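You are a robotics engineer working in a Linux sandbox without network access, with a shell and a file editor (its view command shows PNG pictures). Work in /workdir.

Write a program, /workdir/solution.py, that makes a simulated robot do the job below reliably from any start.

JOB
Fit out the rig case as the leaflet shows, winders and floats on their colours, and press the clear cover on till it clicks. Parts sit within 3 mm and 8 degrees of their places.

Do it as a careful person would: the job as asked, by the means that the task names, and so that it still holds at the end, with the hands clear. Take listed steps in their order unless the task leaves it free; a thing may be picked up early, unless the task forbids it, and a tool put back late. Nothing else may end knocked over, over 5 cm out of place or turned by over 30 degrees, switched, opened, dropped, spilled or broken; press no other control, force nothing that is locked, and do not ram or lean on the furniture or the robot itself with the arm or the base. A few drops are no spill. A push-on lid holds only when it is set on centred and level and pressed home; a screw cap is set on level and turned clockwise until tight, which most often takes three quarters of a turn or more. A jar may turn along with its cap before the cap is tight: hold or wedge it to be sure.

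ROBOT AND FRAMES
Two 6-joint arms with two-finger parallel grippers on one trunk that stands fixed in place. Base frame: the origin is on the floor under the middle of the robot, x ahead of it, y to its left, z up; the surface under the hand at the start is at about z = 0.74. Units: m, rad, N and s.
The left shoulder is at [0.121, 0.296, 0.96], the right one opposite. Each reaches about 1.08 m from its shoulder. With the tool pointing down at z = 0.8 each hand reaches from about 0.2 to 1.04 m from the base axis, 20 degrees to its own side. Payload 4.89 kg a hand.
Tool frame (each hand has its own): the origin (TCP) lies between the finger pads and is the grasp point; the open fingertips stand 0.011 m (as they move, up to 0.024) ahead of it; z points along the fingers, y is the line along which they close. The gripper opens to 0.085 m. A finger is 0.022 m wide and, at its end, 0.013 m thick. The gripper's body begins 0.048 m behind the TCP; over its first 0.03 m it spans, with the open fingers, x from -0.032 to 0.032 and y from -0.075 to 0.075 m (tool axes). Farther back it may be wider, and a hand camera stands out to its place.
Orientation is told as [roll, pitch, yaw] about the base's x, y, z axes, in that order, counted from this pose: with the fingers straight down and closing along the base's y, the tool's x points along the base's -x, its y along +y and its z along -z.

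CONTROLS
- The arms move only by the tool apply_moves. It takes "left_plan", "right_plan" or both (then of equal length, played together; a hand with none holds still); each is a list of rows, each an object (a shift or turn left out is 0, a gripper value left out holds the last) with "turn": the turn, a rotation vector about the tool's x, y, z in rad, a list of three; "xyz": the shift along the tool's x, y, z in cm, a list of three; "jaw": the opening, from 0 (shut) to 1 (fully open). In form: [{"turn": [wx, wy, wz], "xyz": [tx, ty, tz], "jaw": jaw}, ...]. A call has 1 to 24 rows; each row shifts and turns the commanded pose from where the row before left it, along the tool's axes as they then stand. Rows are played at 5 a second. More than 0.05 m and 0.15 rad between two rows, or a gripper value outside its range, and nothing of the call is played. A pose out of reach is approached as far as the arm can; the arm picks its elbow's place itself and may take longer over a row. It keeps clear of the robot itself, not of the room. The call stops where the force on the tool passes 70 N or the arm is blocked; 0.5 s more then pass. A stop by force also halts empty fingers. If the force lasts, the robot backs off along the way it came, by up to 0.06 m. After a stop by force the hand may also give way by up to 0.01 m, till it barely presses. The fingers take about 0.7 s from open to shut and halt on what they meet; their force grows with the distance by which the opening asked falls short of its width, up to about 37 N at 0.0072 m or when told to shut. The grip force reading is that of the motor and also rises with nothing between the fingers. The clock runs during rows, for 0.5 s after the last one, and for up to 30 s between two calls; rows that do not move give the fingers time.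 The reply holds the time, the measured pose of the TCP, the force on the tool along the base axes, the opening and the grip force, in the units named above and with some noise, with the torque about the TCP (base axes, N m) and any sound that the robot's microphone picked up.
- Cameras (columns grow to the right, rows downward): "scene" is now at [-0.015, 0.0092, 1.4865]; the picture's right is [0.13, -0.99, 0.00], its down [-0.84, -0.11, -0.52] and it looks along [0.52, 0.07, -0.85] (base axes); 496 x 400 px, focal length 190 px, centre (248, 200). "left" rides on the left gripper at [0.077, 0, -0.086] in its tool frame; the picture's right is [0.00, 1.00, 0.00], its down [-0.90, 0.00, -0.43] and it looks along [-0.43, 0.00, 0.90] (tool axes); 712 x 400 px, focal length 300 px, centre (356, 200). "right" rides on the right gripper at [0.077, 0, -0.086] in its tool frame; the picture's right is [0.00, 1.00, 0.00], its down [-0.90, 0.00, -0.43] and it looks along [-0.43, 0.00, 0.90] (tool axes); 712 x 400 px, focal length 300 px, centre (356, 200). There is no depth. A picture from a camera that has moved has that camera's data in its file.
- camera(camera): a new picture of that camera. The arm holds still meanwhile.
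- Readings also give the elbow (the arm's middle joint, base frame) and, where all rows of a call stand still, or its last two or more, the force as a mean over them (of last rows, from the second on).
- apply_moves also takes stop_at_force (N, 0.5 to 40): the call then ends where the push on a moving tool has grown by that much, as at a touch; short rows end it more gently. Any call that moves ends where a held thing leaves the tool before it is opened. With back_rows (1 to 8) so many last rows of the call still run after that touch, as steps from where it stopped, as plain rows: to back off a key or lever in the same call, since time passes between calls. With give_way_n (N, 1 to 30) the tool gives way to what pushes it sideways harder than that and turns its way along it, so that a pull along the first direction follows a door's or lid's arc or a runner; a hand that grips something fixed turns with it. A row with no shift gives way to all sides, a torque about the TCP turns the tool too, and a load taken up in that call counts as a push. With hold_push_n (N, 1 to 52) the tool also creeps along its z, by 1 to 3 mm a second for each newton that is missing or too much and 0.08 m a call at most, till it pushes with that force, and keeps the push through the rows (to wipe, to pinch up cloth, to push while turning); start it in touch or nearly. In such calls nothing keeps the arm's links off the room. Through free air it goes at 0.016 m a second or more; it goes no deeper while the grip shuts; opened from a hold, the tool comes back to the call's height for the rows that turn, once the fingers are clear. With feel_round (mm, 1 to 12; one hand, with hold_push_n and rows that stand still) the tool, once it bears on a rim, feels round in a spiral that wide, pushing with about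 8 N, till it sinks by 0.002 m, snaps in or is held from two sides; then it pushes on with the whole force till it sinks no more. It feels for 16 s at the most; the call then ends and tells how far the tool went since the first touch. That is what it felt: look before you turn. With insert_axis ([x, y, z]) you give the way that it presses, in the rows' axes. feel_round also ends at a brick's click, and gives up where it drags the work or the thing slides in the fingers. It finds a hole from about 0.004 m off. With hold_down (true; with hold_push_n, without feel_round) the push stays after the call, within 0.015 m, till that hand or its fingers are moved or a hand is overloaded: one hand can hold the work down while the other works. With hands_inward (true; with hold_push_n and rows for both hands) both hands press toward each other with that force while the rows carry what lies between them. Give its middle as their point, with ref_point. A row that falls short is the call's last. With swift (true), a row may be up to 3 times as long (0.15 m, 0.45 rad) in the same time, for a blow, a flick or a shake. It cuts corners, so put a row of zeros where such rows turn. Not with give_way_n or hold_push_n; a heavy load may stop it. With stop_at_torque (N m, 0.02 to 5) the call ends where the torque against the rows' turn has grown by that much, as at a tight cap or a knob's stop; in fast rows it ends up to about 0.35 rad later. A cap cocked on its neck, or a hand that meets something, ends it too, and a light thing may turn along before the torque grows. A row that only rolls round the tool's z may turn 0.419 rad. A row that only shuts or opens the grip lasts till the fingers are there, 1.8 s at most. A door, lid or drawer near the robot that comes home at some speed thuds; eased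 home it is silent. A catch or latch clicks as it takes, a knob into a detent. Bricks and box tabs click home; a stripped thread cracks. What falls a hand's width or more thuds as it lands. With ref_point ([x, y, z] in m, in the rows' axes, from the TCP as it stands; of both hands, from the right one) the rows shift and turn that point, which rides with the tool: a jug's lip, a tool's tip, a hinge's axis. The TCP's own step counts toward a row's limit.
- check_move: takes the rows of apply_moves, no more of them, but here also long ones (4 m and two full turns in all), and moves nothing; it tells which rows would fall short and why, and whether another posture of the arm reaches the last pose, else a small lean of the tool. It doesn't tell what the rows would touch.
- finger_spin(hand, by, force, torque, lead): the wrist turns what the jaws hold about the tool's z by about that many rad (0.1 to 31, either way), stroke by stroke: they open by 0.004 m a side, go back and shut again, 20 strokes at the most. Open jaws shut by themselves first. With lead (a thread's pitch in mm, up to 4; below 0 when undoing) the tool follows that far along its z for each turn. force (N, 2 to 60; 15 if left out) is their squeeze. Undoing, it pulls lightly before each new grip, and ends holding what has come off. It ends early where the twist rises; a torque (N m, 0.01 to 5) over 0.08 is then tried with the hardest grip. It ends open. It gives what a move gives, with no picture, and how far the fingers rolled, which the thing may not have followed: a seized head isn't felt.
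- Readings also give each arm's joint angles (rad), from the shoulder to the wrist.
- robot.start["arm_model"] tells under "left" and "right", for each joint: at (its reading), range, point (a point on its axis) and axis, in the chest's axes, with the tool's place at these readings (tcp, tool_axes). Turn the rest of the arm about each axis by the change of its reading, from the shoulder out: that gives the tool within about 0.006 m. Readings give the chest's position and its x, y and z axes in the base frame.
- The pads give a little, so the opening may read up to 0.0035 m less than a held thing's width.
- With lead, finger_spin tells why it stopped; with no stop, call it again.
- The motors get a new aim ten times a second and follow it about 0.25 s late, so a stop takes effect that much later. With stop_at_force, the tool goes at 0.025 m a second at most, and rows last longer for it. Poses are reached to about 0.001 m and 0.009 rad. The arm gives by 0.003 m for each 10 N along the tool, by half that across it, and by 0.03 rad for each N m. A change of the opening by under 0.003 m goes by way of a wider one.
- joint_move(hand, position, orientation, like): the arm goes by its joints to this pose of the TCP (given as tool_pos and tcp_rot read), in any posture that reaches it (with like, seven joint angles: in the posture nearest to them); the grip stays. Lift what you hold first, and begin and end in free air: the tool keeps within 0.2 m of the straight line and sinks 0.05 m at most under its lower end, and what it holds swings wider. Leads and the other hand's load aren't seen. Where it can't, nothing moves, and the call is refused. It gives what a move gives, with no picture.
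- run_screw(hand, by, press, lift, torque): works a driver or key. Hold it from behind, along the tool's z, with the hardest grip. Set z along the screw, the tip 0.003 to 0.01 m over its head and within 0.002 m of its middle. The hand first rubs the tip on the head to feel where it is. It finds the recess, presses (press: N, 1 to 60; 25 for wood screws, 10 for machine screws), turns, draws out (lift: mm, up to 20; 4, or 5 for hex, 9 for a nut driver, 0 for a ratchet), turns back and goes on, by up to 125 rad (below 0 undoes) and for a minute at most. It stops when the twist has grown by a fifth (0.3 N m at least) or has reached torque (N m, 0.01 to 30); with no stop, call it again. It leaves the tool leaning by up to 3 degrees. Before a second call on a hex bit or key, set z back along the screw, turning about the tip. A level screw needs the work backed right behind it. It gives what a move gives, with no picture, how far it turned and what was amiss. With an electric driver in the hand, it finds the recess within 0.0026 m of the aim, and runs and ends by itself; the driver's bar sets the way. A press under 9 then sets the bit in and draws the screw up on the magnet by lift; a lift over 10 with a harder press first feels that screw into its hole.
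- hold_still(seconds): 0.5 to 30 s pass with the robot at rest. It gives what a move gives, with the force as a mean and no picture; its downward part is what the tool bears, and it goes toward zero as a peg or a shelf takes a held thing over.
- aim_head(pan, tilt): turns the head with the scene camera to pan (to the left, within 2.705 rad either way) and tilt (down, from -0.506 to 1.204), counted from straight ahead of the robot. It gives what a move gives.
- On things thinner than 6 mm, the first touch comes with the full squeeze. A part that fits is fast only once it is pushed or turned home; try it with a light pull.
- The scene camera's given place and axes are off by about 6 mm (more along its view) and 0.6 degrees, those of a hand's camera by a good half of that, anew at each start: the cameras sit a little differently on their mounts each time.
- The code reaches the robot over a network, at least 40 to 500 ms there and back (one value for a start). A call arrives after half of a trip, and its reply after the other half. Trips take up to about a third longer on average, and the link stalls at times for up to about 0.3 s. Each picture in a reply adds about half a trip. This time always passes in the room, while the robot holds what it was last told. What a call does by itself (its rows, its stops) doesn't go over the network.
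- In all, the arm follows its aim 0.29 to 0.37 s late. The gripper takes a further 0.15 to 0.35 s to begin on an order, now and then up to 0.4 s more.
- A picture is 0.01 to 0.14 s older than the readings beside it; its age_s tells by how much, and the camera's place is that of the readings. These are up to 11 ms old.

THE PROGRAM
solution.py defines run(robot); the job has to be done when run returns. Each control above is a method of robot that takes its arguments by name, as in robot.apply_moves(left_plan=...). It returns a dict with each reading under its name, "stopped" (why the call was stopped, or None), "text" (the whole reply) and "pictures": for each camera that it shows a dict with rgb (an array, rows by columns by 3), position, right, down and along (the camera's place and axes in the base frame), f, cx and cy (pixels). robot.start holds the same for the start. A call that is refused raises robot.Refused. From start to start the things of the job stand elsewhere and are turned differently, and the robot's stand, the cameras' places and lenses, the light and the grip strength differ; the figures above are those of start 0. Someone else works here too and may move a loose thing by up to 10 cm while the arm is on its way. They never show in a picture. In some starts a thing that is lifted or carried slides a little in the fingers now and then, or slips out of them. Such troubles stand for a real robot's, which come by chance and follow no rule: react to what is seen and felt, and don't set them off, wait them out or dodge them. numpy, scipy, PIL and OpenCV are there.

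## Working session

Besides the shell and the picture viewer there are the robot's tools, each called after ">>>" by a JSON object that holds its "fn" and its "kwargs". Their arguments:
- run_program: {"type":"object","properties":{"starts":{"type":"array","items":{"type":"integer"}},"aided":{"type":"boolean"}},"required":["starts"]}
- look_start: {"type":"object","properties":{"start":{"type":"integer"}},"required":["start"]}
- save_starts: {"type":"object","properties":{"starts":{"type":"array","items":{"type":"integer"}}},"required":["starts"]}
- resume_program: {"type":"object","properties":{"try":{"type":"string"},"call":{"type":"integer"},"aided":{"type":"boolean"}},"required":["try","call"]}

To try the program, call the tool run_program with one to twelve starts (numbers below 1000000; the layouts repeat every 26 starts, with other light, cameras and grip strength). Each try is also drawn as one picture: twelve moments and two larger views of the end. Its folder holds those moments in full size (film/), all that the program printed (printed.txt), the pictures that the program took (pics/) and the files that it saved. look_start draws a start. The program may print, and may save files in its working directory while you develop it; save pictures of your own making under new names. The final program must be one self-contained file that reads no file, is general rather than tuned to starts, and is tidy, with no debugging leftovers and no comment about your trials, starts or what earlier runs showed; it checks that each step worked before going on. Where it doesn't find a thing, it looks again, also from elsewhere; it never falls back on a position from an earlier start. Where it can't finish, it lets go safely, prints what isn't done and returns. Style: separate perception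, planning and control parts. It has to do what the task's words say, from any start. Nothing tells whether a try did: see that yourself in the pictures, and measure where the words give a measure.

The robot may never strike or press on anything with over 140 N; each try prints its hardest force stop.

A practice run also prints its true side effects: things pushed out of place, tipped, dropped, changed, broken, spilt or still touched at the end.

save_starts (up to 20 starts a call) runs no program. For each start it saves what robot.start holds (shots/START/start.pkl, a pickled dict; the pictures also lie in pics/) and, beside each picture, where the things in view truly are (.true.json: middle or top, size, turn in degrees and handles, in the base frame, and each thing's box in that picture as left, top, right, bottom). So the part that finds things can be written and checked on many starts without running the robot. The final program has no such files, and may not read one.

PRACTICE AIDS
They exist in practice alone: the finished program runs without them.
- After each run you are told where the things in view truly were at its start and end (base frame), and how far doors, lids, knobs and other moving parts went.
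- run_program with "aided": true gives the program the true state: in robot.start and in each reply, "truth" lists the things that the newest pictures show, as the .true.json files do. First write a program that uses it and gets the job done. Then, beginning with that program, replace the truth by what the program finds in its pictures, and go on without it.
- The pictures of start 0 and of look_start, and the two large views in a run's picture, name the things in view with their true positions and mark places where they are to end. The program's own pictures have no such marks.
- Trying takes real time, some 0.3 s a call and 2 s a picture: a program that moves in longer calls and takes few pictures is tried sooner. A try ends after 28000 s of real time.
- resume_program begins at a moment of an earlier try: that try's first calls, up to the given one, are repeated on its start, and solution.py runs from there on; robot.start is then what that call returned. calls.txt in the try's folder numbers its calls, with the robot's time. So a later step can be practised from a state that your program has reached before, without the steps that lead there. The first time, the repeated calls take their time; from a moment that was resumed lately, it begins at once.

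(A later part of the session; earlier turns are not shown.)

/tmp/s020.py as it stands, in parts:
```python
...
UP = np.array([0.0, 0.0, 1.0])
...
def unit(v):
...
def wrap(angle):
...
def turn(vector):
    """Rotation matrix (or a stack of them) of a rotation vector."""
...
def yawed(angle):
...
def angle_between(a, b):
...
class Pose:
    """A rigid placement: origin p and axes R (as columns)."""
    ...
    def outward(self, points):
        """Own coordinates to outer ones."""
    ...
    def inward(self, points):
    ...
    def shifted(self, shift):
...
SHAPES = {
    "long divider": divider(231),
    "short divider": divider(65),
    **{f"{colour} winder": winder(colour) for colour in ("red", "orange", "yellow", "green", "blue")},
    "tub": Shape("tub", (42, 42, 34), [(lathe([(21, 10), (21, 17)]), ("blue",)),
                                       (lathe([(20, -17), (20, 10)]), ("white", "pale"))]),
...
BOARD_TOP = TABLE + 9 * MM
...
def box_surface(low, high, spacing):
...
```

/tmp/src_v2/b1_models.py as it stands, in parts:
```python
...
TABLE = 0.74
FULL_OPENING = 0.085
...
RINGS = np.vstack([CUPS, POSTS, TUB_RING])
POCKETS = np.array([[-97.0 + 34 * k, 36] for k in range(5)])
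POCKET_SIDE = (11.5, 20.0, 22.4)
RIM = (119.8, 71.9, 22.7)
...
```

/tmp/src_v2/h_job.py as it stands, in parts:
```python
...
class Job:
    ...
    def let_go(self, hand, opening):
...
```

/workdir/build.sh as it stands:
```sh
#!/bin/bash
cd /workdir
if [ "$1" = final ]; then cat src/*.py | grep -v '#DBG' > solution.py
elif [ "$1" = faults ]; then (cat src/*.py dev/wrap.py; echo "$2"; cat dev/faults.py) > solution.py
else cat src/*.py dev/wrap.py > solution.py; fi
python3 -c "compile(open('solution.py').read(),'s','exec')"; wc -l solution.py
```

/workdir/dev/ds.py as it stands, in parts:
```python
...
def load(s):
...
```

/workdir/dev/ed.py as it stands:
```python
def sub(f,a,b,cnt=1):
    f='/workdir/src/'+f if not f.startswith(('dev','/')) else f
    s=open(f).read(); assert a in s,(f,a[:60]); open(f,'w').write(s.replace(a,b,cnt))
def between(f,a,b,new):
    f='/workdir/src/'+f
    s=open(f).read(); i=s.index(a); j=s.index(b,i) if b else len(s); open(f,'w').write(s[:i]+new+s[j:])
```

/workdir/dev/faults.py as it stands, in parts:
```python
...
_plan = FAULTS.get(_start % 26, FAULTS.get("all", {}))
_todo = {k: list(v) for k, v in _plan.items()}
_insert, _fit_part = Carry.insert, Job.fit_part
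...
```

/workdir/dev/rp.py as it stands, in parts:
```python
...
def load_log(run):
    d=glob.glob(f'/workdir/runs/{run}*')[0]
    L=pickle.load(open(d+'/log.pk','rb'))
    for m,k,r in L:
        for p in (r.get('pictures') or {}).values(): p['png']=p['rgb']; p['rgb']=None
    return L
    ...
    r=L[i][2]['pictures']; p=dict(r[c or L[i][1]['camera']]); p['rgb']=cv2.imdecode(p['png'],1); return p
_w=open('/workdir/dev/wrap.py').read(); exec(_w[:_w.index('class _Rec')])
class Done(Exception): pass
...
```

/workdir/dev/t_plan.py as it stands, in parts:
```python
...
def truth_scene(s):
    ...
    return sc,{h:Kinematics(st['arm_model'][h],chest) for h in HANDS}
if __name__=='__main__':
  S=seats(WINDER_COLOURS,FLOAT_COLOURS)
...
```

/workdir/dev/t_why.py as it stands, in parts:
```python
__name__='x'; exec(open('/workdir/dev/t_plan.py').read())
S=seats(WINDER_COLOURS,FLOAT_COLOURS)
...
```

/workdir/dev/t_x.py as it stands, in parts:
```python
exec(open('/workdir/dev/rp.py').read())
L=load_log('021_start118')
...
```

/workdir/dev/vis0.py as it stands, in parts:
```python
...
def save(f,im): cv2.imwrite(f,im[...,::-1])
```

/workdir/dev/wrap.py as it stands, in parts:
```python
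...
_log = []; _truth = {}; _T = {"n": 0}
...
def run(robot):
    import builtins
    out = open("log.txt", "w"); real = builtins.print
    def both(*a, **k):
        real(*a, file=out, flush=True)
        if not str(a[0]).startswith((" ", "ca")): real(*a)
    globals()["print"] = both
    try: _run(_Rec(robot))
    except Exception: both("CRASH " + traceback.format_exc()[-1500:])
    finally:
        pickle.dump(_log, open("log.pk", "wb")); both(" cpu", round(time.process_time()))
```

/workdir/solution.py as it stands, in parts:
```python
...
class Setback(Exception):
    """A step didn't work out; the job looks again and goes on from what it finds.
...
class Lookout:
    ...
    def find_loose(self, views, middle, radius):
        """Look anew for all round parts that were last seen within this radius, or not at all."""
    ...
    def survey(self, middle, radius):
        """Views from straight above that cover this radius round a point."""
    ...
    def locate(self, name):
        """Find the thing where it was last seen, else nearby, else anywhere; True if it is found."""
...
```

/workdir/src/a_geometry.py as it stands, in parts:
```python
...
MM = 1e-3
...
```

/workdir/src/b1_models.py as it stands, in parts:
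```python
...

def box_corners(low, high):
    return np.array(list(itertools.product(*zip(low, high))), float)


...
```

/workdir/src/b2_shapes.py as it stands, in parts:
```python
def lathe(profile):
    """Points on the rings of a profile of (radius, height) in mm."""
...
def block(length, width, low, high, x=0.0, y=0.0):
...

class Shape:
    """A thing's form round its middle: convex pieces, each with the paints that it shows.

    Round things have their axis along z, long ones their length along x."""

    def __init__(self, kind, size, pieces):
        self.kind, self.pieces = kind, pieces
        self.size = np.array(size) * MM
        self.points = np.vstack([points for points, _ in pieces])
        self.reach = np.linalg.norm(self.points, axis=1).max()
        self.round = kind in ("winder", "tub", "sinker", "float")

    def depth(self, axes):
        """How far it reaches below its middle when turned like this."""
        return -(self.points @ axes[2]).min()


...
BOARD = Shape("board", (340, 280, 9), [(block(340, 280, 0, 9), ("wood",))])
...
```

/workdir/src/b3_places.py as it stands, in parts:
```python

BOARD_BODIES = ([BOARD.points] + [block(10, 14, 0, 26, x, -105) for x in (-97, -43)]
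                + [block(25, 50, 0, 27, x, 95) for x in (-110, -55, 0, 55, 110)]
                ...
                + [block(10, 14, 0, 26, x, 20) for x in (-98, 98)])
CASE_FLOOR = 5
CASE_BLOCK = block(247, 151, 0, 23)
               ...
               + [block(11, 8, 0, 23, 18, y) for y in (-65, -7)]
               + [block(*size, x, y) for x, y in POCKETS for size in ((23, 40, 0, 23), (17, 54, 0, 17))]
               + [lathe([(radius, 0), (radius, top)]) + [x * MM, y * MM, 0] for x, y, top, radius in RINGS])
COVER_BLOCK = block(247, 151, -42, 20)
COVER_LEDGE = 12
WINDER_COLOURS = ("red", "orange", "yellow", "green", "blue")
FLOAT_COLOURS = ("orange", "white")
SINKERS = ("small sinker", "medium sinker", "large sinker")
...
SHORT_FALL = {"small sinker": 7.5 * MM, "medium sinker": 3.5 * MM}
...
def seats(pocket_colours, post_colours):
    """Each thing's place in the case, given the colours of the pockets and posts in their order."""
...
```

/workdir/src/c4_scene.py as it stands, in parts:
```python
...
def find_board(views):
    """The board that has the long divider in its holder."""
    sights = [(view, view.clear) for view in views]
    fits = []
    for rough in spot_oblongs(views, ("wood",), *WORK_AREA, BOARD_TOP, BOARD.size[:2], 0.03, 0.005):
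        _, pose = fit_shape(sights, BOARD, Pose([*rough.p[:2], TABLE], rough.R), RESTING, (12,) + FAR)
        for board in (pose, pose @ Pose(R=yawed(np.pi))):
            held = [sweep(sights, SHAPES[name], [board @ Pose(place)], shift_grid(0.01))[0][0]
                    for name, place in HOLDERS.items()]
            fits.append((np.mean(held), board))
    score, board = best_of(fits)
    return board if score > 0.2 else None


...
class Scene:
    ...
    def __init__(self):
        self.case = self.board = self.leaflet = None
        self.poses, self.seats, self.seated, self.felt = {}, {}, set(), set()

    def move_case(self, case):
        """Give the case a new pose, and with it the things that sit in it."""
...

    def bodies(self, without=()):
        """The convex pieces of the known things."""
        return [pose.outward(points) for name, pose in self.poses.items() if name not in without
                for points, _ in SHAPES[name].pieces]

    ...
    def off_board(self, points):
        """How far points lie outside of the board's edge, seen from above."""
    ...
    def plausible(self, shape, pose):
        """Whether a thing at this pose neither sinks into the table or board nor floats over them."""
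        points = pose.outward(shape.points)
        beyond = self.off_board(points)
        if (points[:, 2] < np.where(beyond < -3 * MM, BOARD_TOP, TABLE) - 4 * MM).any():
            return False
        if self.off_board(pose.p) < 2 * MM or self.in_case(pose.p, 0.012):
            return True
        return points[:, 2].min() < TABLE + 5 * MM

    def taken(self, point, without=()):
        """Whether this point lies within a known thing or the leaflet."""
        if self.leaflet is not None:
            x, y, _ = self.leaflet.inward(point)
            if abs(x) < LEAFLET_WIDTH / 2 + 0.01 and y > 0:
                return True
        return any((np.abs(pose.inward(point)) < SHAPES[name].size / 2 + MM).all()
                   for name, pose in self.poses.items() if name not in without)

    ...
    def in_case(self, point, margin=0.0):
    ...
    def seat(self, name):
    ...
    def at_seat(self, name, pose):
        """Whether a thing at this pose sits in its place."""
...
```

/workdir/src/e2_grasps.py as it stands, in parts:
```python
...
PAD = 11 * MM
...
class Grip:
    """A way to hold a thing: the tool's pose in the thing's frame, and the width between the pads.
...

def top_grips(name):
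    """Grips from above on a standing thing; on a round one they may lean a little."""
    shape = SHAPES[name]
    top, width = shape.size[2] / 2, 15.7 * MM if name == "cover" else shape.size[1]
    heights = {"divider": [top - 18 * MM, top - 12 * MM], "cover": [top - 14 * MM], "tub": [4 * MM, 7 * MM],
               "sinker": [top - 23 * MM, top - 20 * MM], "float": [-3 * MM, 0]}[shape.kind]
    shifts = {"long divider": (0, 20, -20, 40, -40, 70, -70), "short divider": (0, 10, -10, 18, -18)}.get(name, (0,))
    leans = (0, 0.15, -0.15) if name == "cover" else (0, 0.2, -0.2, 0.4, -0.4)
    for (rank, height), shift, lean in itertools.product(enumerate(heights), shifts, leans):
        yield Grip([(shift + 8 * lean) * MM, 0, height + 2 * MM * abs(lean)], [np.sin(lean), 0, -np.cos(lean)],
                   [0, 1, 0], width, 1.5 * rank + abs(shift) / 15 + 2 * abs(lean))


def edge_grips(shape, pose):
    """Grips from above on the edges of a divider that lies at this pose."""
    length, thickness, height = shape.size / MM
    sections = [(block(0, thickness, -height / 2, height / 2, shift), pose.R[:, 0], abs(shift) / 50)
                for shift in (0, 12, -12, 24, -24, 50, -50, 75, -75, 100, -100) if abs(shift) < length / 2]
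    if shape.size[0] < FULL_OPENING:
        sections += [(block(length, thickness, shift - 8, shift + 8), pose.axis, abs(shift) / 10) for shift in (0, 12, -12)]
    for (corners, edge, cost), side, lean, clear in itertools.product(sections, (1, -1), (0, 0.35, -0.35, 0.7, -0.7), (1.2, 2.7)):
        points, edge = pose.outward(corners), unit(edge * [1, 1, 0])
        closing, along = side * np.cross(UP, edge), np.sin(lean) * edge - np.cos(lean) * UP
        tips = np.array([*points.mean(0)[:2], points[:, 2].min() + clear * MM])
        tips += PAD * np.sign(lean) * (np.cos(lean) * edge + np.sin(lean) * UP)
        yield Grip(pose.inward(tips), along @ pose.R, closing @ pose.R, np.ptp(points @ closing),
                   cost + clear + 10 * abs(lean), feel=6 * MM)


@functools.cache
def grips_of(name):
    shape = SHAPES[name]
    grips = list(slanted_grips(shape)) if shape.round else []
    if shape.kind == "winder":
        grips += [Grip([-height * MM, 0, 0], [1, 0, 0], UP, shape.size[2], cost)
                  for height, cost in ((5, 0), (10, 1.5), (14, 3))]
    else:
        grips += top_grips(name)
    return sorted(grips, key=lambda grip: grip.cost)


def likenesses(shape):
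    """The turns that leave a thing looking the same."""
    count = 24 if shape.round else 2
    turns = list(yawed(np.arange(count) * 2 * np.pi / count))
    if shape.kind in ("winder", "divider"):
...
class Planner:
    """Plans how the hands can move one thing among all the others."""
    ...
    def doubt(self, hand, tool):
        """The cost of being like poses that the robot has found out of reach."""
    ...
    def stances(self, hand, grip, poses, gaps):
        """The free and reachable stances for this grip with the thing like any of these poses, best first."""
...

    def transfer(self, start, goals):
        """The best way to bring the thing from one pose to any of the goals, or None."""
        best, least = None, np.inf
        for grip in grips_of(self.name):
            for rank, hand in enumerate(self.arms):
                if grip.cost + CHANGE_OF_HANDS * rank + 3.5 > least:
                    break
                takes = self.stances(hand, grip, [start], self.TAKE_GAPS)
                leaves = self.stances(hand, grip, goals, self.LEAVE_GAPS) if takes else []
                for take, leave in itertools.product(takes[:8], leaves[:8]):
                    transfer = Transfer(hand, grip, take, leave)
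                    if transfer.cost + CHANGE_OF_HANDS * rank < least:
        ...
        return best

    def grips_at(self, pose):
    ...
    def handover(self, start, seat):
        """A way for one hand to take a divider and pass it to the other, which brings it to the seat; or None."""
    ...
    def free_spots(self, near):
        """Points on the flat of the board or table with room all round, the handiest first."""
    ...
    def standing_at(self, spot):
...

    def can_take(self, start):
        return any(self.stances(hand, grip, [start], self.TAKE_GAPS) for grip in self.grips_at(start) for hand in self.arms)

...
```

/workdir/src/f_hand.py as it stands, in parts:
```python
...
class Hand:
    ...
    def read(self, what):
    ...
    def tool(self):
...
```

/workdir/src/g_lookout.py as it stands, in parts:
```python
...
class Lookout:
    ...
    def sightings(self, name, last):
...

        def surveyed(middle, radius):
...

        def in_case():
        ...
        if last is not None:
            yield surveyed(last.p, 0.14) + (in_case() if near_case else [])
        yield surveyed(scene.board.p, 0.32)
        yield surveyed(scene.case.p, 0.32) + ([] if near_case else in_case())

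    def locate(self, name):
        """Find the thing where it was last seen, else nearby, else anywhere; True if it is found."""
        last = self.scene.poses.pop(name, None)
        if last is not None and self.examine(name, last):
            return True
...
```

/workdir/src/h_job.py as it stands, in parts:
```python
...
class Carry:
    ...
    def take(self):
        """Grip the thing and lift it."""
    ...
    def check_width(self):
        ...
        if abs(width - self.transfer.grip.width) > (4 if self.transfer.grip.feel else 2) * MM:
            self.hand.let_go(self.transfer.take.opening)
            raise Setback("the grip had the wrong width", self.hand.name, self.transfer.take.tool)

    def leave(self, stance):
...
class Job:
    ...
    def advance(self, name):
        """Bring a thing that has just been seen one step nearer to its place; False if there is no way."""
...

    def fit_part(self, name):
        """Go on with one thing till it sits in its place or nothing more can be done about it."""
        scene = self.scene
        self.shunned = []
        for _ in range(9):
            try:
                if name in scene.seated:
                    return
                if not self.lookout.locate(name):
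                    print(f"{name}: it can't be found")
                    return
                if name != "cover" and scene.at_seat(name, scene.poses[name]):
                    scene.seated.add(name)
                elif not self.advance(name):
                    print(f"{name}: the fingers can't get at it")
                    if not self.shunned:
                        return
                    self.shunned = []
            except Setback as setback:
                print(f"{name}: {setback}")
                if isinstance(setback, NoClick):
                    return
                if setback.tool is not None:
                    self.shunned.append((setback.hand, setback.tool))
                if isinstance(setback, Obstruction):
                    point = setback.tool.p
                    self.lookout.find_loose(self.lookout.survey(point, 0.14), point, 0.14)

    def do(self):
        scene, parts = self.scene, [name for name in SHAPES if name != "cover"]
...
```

```bash
cd /workdir && python3 - <<'E'
exec(open('dev/ed.py').read())
sub('b2_shapes.py','''class Shape:''','''def ring(radius, top, x, y):
    return lathe([(radius, 0), (radius, top)]) + [x * MM, y * MM, 0]


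def pocket(x, y, floor):
    return [block(23, 40, 0, floor + 18, x, y), block(17, 54, 0, floor + 12, x, y)]


class Shape:''')
between('b3_places.py','BOARD_BODIES','CASE_FLOOR = 5','''BOARD_BODIES = ([BOARD.points] + [body for x in (-110, -55, 0, 55, 110) for body in pocket(x, 95, 9)]
                + [ring(8.5, 24, x, -40) for x in (-65, 130)]
                + [ring(radius, 17.5, x, -40) for x, radius in ((-130, 13.5), (0, 11.5), (65, 15.5))]
                + [block(10, 14, 0, 26, x, y) for x, y in ((-97, -105), (-43, -105), (-98, 20), (98, 20))])
''')
between('b3_places.py','               + [block(*size, x, y) for x, y in POCKETS','COVER_BLOCK','''               + [body for x, y in POCKETS for body in pocket(x, y, CASE_FLOOR)]
               + [ring(radius, top, x, y) for x, y, top, radius in RINGS])
''')
sub('b1_models.py','''def box_corners''','''def in_walls(points):
    """Whether any of these points of the case's frame lies within one of its walls."""
    flat, height = points[:, None, :2] / MM, points[:, 2:] / MM
    walls = (((np.abs(flat) - RIM[:2]).max(2), RIM[2]),
             ((np.abs(flat - POCKETS) - [POCKET_SIDE[0], 30]).max(2), POCKET_SIDE[2]),
             (np.linalg.norm(flat - RINGS[:, :2], axis=2) - RINGS[:, 3], RINGS[:, 2]))
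    return any(((-2.5 < beyond) & (beyond < 0) & (height < top - 1)).any() for beyond, top in walls)


def box_corners''')
E
grep -n "POCKET_SIDE" src/*.py; sed -n 1,94p src/a_geometry.py
```

```text
src/b1_models.py:14:POCKET_SIDE = (11.5, 20.0, 22.4)
src/b1_models.py:40:            straight([x + sign * POCKET_SIDE[0], y, POCKET_SIDE[2]], [sign, 0, 0], 16, 4)
src/b1_models.py:48:             ((np.abs(flat - POCKETS) - [POCKET_SIDE[0], 30]).max(2), POCKET_SIDE[2]),
import functools
import itertools

import cv2
import numpy as np
from scipy.spatial.transform import Rotation

MM = 1e-3
UP = np.array([0.0, 0.0, 1.0])
TOOL_DOWN = np.diag([-1.0, 1.0, -1.0])
HANDS = ("left", "right")


# ---------------------------------------------------------------- geometry

def unit(v):
    v = np.asarray(v, float)
    return v / np.maximum(np.linalg.norm(v, axis=-1, keepdims=True), 1e-12)


def wrap(angle):
    return (angle + np.pi) % (2 * np.pi) - np.pi


def turn(vector):
    """Rotation matrix (or a stack of them) of a rotation vector."""
    return Rotation.from_rotvec(vector).as_matrix()


def turn_vector(matrix):
    return Rotation.from_matrix(matrix).as_rotvec()


def yawed(angle):
    return turn(np.multiply.outer(angle, UP))


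def swing(source, target):
    """Rotation vector of the shortest turn from one direction to another."""
    axis = np.cross(source, target)
    sine = np.linalg.norm(axis)
    if sine < 1e-9:
        if np.dot(source, target) > 0:
            return np.zeros(3)
        return np.pi * unit(np.cross(source, np.eye(3)[np.argmin(np.abs(source))]))
    return axis / sine * np.arctan2(sine, np.dot(source, target))


def angle_between(a, b):
    return float(np.arccos(np.clip(np.dot(unit(a), unit(b)), -1, 1)))


class Pose:
    """A rigid placement: origin p and axes R (as columns)."""

    def __init__(self, p=(0, 0, 0), R=None):
        self.p = np.array(p, float)
        self.R = np.eye(3) if R is None else np.array(R, float)

    def __matmul__(self, other):
        return Pose(self.p + self.R @ other.p, self.R @ other.R)

    def inverse(self):
        return Pose(-self.R.T @ self.p, self.R.T)

    def outward(self, points):
        """Own coordinates to outer ones."""
        return np.asarray(points) @ self.R.T + self.p

    def inward(self, points):
        return (np.asarray(points) - self.p) @ self.R

    def shifted(self, shift):
        return Pose(self.p + shift, self.R)

    def nudged(self, step):
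        """Shifted by step[:3] and turned about its origin by step[3:]."""
        return Pose(self.p + step[:3], turn(step[3:]) @ self.R)

    def step_to(self, other):
        """The step that nudges this pose onto the other."""
        return np.r_[other.p - self.p, turn_vector(other.R @ self.R.T)]

    @property
    def axis(self):
        return self.R[:, 2]

    @property
    def yaw(self):
        return float(np.arctan2(self.R[1, 0], self.R[0, 0]))


def level_pose(x, y, z, yaw):
    return Pose([x, y, z], yawed(yaw))
```

```bash
cd /workdir && python3 - <<'E'
exec(open('dev/ed.py').read())
sub('b1_models.py','''    walls = (((np.abs(flat) - RIM[:2]).max(2), RIM[2]),
             ((np.abs(flat - POCKETS) - [POCKET_SIDE[0], 30]).max(2), POCKET_SIDE[2]),''','''    across, along = np.moveaxis(np.abs(flat - POCKETS), 2, 0)
    walls = (((np.abs(flat) - RIM[:2]).max(2), RIM[2]),
             (np.where(along < POCKET_SIDE[1], across - POCKET_SIDE[0], 1), POCKET_SIDE[2]),''')
sub('c4_scene.py','''        """Whether a thing at this pose neither sinks into the table or board nor floats over them."""''','''        """Whether a thing at this pose neither sinks into the table, board or case nor floats over them."""''')
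sub('c4_scene.py','''        if self.off_board(pose.p) < 2 * MM or self.in_case(pose.p, 0.012):
            return True
        return points[:, 2].min() < TABLE + 5 * MM
''','''        if self.in_case(pose.p, 0.012):
            core = np.vstack([pose.p + share * (points - pose.p) for share in (0.25, 0.5, 0.75)])
            return not (shape.round and in_walls(self.case.inward(core)))
        return self.off_board(pose.p) < 2 * MM or points[:, 2].min() < TABLE + 5 * MM
''')
sub('c4_scene.py','''        self.poses, self.seats, self.seated, self.felt = {}, {}, set(), set()
''','''        self.poses, self.seats, self.seated, self.felt = {}, {}, set(), set()
        self.doubted = []
''')
sub('c4_scene.py','''        """Whether this point lies within a known thing or the leaflet."""
''','''        """Whether this point lies within a known thing or the leaflet, or where a sighting was in doubt."""
        if any(np.linalg.norm(point - other) < 0.01 for other in self.doubted):
            return True
''')
sub('g_lookout.py','''            yield surveyed(last.p, 0.14) + (in_case() if near_case else [])
        yield surveyed(scene.board.p, 0.32)
        yield surveyed(scene.case.p, 0.32) + ([] if near_case else in_case())
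''','''            yield surveyed(last.p, 0.14)
        if near_case and name not in SINKERS:
            yield in_case()
        for pose in sorted((scene.board, scene.case), key=lambda pose: pose is not scene.case, reverse=not near_case):
            yield surveyed(pose.p, 0.32)
        if not near_case or name in SINKERS:
            yield in_case()
''')
sub('g_lookout.py','''        for pose in sorted((scene.board, scene.case), key=lambda pose: pose is not scene.case, reverse=not near_case):
            yield surveyed(pose.p, 0.32)
''','''        for middle in (scene.case.p, scene.board.p) if near_case else (scene.board.p, scene.case.p):
            yield surveyed(middle, 0.32)
''')
sub('e2_grasps.py','''def top_grips(name):''','''@functools.cache
def rough_grips(shape):
    """Further grips across or along a round thing, good enough to lay it elsewhere."""
    width, length = shape.size[::2]
    widest = {"float": [5 * MM], "sinker": [4 * MM - length / 2, length / 2 - 16 * MM]}.get(shape.kind, [0.0])
    grips = []
    for depth, aside, side in itertools.product((8, 5, 2.5), (0, 4, -4, 8, -8), (1, -1)):
        cost = 3 + 12 / depth + abs(aside) / 3
        grips.append(Grip([depth * MM, aside * MM, 0], [1, 0, 0], side * UP, length, cost + 1.5))
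        for slant, height in itertools.product(np.radians(np.arange(30, 181, 15)), widest):
            tips = height * UP + turn([0, -slant, 0]) @ [aside * MM, 0, -depth * MM]
            grips.append(Grip(tips, [np.sin(slant), 0, -np.cos(slant)], [0, side, 0], width, cost))
    return sorted(grips, key=lambda grip: grip.cost)


def top_grips(name):''')
between('e2_grasps.py','def edge_grips','@functools.cache\ndef grips_of','''def edge_grips(shape, pose):
    """Grips on the edges of a divider that lies at this pose: from straight above, or square to its face."""
    length, thickness, height = shape.size / MM
    sections = [(block(0, thickness, -height / 2, height / 2, shift), pose.R[:, 0], abs(shift) / 50)
                for shift in (0, 12, -12, 24, -24, 50, -50, 75, -75, 100, -100) if abs(shift) < length / 2]
    if shape.size[0] < FULL_OPENING:
        sections += [(block(length, thickness, shift - 8, shift + 8), pose.axis, abs(shift) / 10) for shift in (0, 12, -12)]
    for (corners, edge, cost), side, clear in itertools.product(sections, (1, -1), (1.2, 2.7)):
        points, edge = pose.outward(corners), unit(edge * [1, 1, 0])
        level = np.cross(UP, edge)
        sloping = unit(np.cross(pose.R[:, 1] * np.sign(pose.R[2, 1]), edge))
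        closings = [level, sloping] if angle_between(level, sloping) > 0.03 else [level]
        for closing, lean in itertools.product(closings, (0, 0.25, -0.25, 0.45, -0.45, 0.7, -0.7)):
            up, middle = np.cross(edge, closing), points.mean(0)
            tips = middle + (((points - middle) @ up).min() + clear * MM) * up
            tips += PAD * np.sign(lean) * (np.cos(lean) * edge + np.sin(lean) * up)
            along = np.sin(lean) * edge - np.cos(lean) * up
            yield Grip(pose.inward(tips), along @ pose.R, side * closing @ pose.R, np.ptp(points @ closing),
                       cost + clear + 10 * abs(lean), feel=6 * MM)


''')
sub('e2_grasps.py','''    def transfer(self, start, goals):
        """The best way to bring the thing from one pose to any of the goals, or None."""
        best, least = None, np.inf
        for grip in grips_of(self.name):''','''    def transfer(self, start, goals, grips=None):
        """The best way to bring the thing from one pose to any of the goals, or None."""
        best, least = None, np.inf
        for grip in grips or grips_of(self.name):''')
between('e2_grasps.py','    def can_take(self',None,'''    def free_grips(self, start, grips):
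        """Those of the grips by which a hand can take the thing from this pose."""
        return (grip for grip in grips if any(self.stances(hand, grip, [start], self.TAKE_GAPS) for hand in self.arms))

    def can_take(self, start):
        rough = rough_grips(self.shape) if self.shape.round else []
        return any(self.free_grips(start, self.grips_at(start) + rough))

    def stopover(self, start, seat, shunned=None):
        """A way to stand the thing, or else to lay it, on a free spot on the way to its seat; or None."""
        spots = [spot for spot in self.free_spots((start.p + seat.p) / 2)[:12]
                 if (shunned is None or np.linalg.norm(spot - shunned) > 0.1)
                 and self.transfer(self.standing_at(spot)[0], [seat])]
        for grips in (grips_of(self.name), rough_grips(self.shape)):
            grips = list(itertools.islice(self.free_grips(start, grips), 40))
            for poses_at in (self.standing_at, self.lying_at) if grips else ():
                ways = filter(None, (self.transfer(start, poses_at(spot), grips) for spot in spots))
                found = [(way.cost + 0.5 * rank, way) for rank, way in enumerate(itertools.islice(ways, 3))]
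                if found:
                    return min(found, key=lambda pair: pair[0])[1]
        return None
''')
E
cat dev/lib.py; cat > dev/t_mc.py <<'E'
# t_mc.py NAME N [seed]: how often a fallen part can be taken
_a=__import__('sys').argv
src=open('/workdir/dev/t_plan.py').read(); exec(src[:src.index("if __name__")])
from scipy.optimize import linprog
from PIL import Image
name=_a[1]; N=int(_a[2]); rng=np.random.default_rng(int(_a[3]) if len(_a)>3 else 0); sh=SHAPES[name]
S=seats(WINDER_COLOURS,FLOAT_COLOURS)
def dense(sh):
    if not sh.round: return box_surface(-sh.size/2,sh.size/2,2*MM)
    out=[]
    for pts,_ in sh.pieces:
        r=pts.reshape(-1,40,3)
        for a,b in zip(r,r[1:]): out+=[a+(b-a)*s for s in np.linspace(0,1,int(np.linalg.norm(b[0]-a[0])/2e-3)+2)]
        out+=[e*[s,s,1] for e in (r[0],r[-1]) for s in np.arange(0,1,0.15)]
    return np.vstack(out)
D=dense(sh)
def rest(T,xy,R):
    q=D@R.T; return (T.level(T.heights,q+[*xy,0])-q[:,2]).max()
res=[]; ims=[]
while len(res)<N:
    s=int(rng.integers(26)); sc,K=truth_scene(s); sc.seats=S
    if name not in sc.poses: continue
    for n in SHAPES:
        if n==name: break
        sc.seated.add(n)
    sc.move_case(sc.case); P=Planner(K,sc,name); T=P.terrain; home=sc.poses[name].p; seat=sc.seat(name).shifted(SHORT_FALL.get(name,0)*UP)
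    base=home+(rng.uniform(0,0.9) if rng.random()<0.3 else 0)*(seat.p-home)
    xy=base[:2]+rng.normal(0,0.035,2); yaw=rng.uniform(0,2*np.pi)
    if xy[0]<sc.board.p[0]-0.2 or sc.in_case(np.r_[xy,0.75],0.005): continue
    if sh.round:
        R=yawed(yaw)@(turn([0,np.pi/2,0]) if sh.kind!='winder' else np.eye(3)); z=rest(T,xy,R); lv=T.level(T.heights,np.r_[xy,0])
        if lv>BOARD_TOP+1e-4 or z>lv+sh.depth(R)+5e-4: continue
        if rng.random()<0.6 and sh.kind!='winder':
            d=R[:2,1]*1e-3
            for k in range(60):
                if rest(T,xy+d,R)>z+3e-4: break
                xy=xy+d; z=rest(T,xy,R)
        if xy[0]<sc.board.p[0]-0.2: continue
    else:
        if name=='long divider': yaw=sc.board.yaw+rng.normal(0,0.2)
        R=yawed(yaw)@turn([np.pi/2,0,0])
        for _ in range(3):
            q=D@R.T; h=T.level(T.heights,q+[*xy,0])-q[:,2]
            r=linprog([1,0,0],A_ub=-np.c_[np.ones(len(q)),q[:,:2]],b_ub=-h,bounds=[(None,None),(-.5,.5),(-.5,.5)]).x
            R=turn([r[2],-r[1],0])@R
        z=rest(T,xy,R)
        if abs(R[2,1])<0.75 or z>TABLE+0.04: continue
    pose=Pose([*xy,z],R); sc.poses[name]=pose; t0=time.process_time()
    def solve(P):
        if P.transfer(pose,[seat]): return 'direct'
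        if not sh.round: return 'hand' if P.handover(pose,seat) else None
        t=P.stopover(pose,seat)
        return t and ('fine' if t.grip in grips_of(name) else 'along' if abs(t.grip.tool.R[2,1])>.9 and sh.kind!='winder' else 'rough')
    o=solve(P)
    if not o:
        near=[n for n,p in sc.poses.items() if n!=name and n not in sc.seated and SHAPES[n].round and np.linalg.norm(p.p-pose.p)<0.08+sh.reach]
        o='room' if near and solve(Planner(K,sc,name,near)) else 'NONE'
    res.append((o,time.process_time()-t0))
    if o=='NONE':
        c=np.round((pose.p[:2]-T.CORNER)/MM).astype(int); W=75 if name!='long divider' else 150
        h=T.heights[c[1]-W:c[1]+W,c[0]-W:c[0]+W]; im=cv2.resize(np.dstack([np.minimum(h,63)*4]*3),(300,300),interpolation=0)
        for pts,_ in sh.pieces:
            hull=cv2.convexHull(np.round(((pose.outward(pts)[:,:2]-T.CORNER)/MM-c+W)*150/W).astype(np.int32)); cv2.polylines(im,[hull],True,(0,255,0))
        im=np.ascontiguousarray(im.transpose(1,0,2)[::-1,::-1]); cv2.putText(im,f"{s} {(pose.p*1000).round()} {P.can_take(pose)}",(2,14),0,0.5,(255,255,0)); ims.append(im)
import collections
print(name,dict(collections.Counter(o for o,_ in res)),'time',np.mean([t for _,t in res]).round(1),np.max([t for _,t in res]).round(1))
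if ims:
    ims=(ims+[ims[0]*0]*6)[:min(12,(len(ims)+5)//6*6)]
    Image.fromarray(np.vstack([np.hstack(ims[k:k+6]) for k in range(0,len(ims),6)])).save(f'/workdir/v/mc_{name.split()[0]}_{sh.kind}.png')
E
(timeout 550 python3 dev/t_mc.py "small sinker" 40 &  timeout 550 python3 dev/t_mc.py "orange float" 40; wait)
```

```text
import sys,glob,os; sys.path.insert(0,'/workdir/dev')
for f in sorted(glob.glob('/workdir/src/*.py')): exec(compile(open(f).read(),f,'exec'))
import ds,pickle,time
np.set_printoptions(precision=2,suppress=True,linewidth=160)
def start_tool(r,h): return Pose(r[h+'_tool_pos'],Rotation.from_euler('xyz',r[h+'_tcp_rot']).as_matrix()@TOOL_DOWN)
def dataset(s,cal=True):
    d=ds.load(s); cams={h:Camera(d['start']['pictures'][h],start_tool(d['start'],h)) for h in HANDS}
    case=None
    if cal:
        c=pickle.load(open('/workdir/dev/cal.pk','rb'))[s]
        for h in HANDS: cams[h].mount=Pose(*c[h][:2]); cams[h].gains=c[h][2]
        case=Pose(*c['case'])
    V=[]
    for x in d['shots']:
        v=View(x['pic'],cams[x['hand']],Pose(x['p'],x['R']),x['width']); v.tag=x['tag']; v.hand=x['hand']; v.truth={t['name']:t for t in x['truth']}; V.append(v)
    return d,cams,V,case
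orange float {'along': 6, 'rough': 3, 'direct': 23, 'fine': 8} time 7.8 31.8
small sinker {'fine': 24, 'direct': 3, 'NONE': 5, 'rough': 2, 'along': 6} time 8.4 22.4
```

View /workdir/v/mc_small_sinker.png

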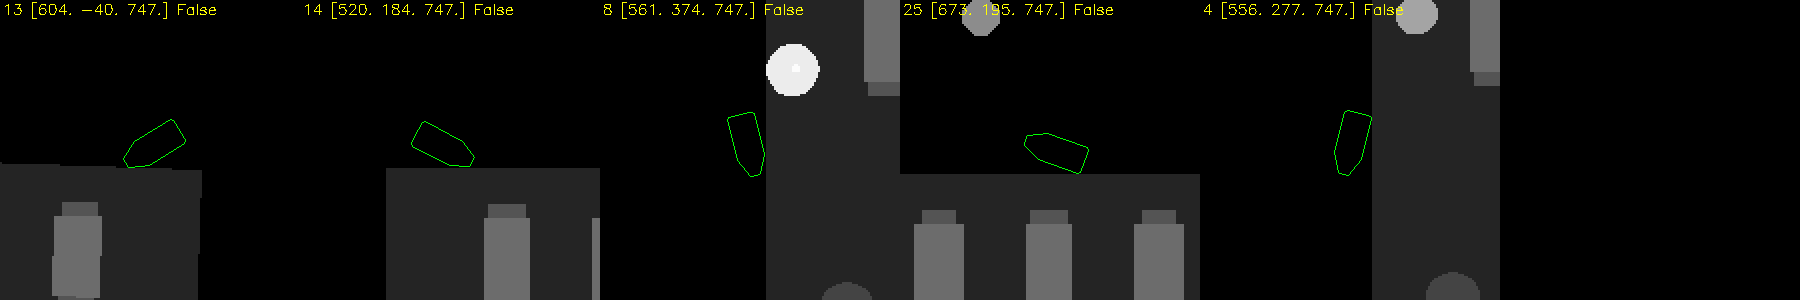

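```bash
cd /workdir && (timeout 570 python3 dev/t_mc.py "short divider" 40 &  (timeout 280 python3 dev/t_mc.py "tub" 25; timeout 280 python3 dev/t_mc.py "orange winder" 25); wait)
```

```text
short divider {'hand': 40} time 2.4 4.8
```

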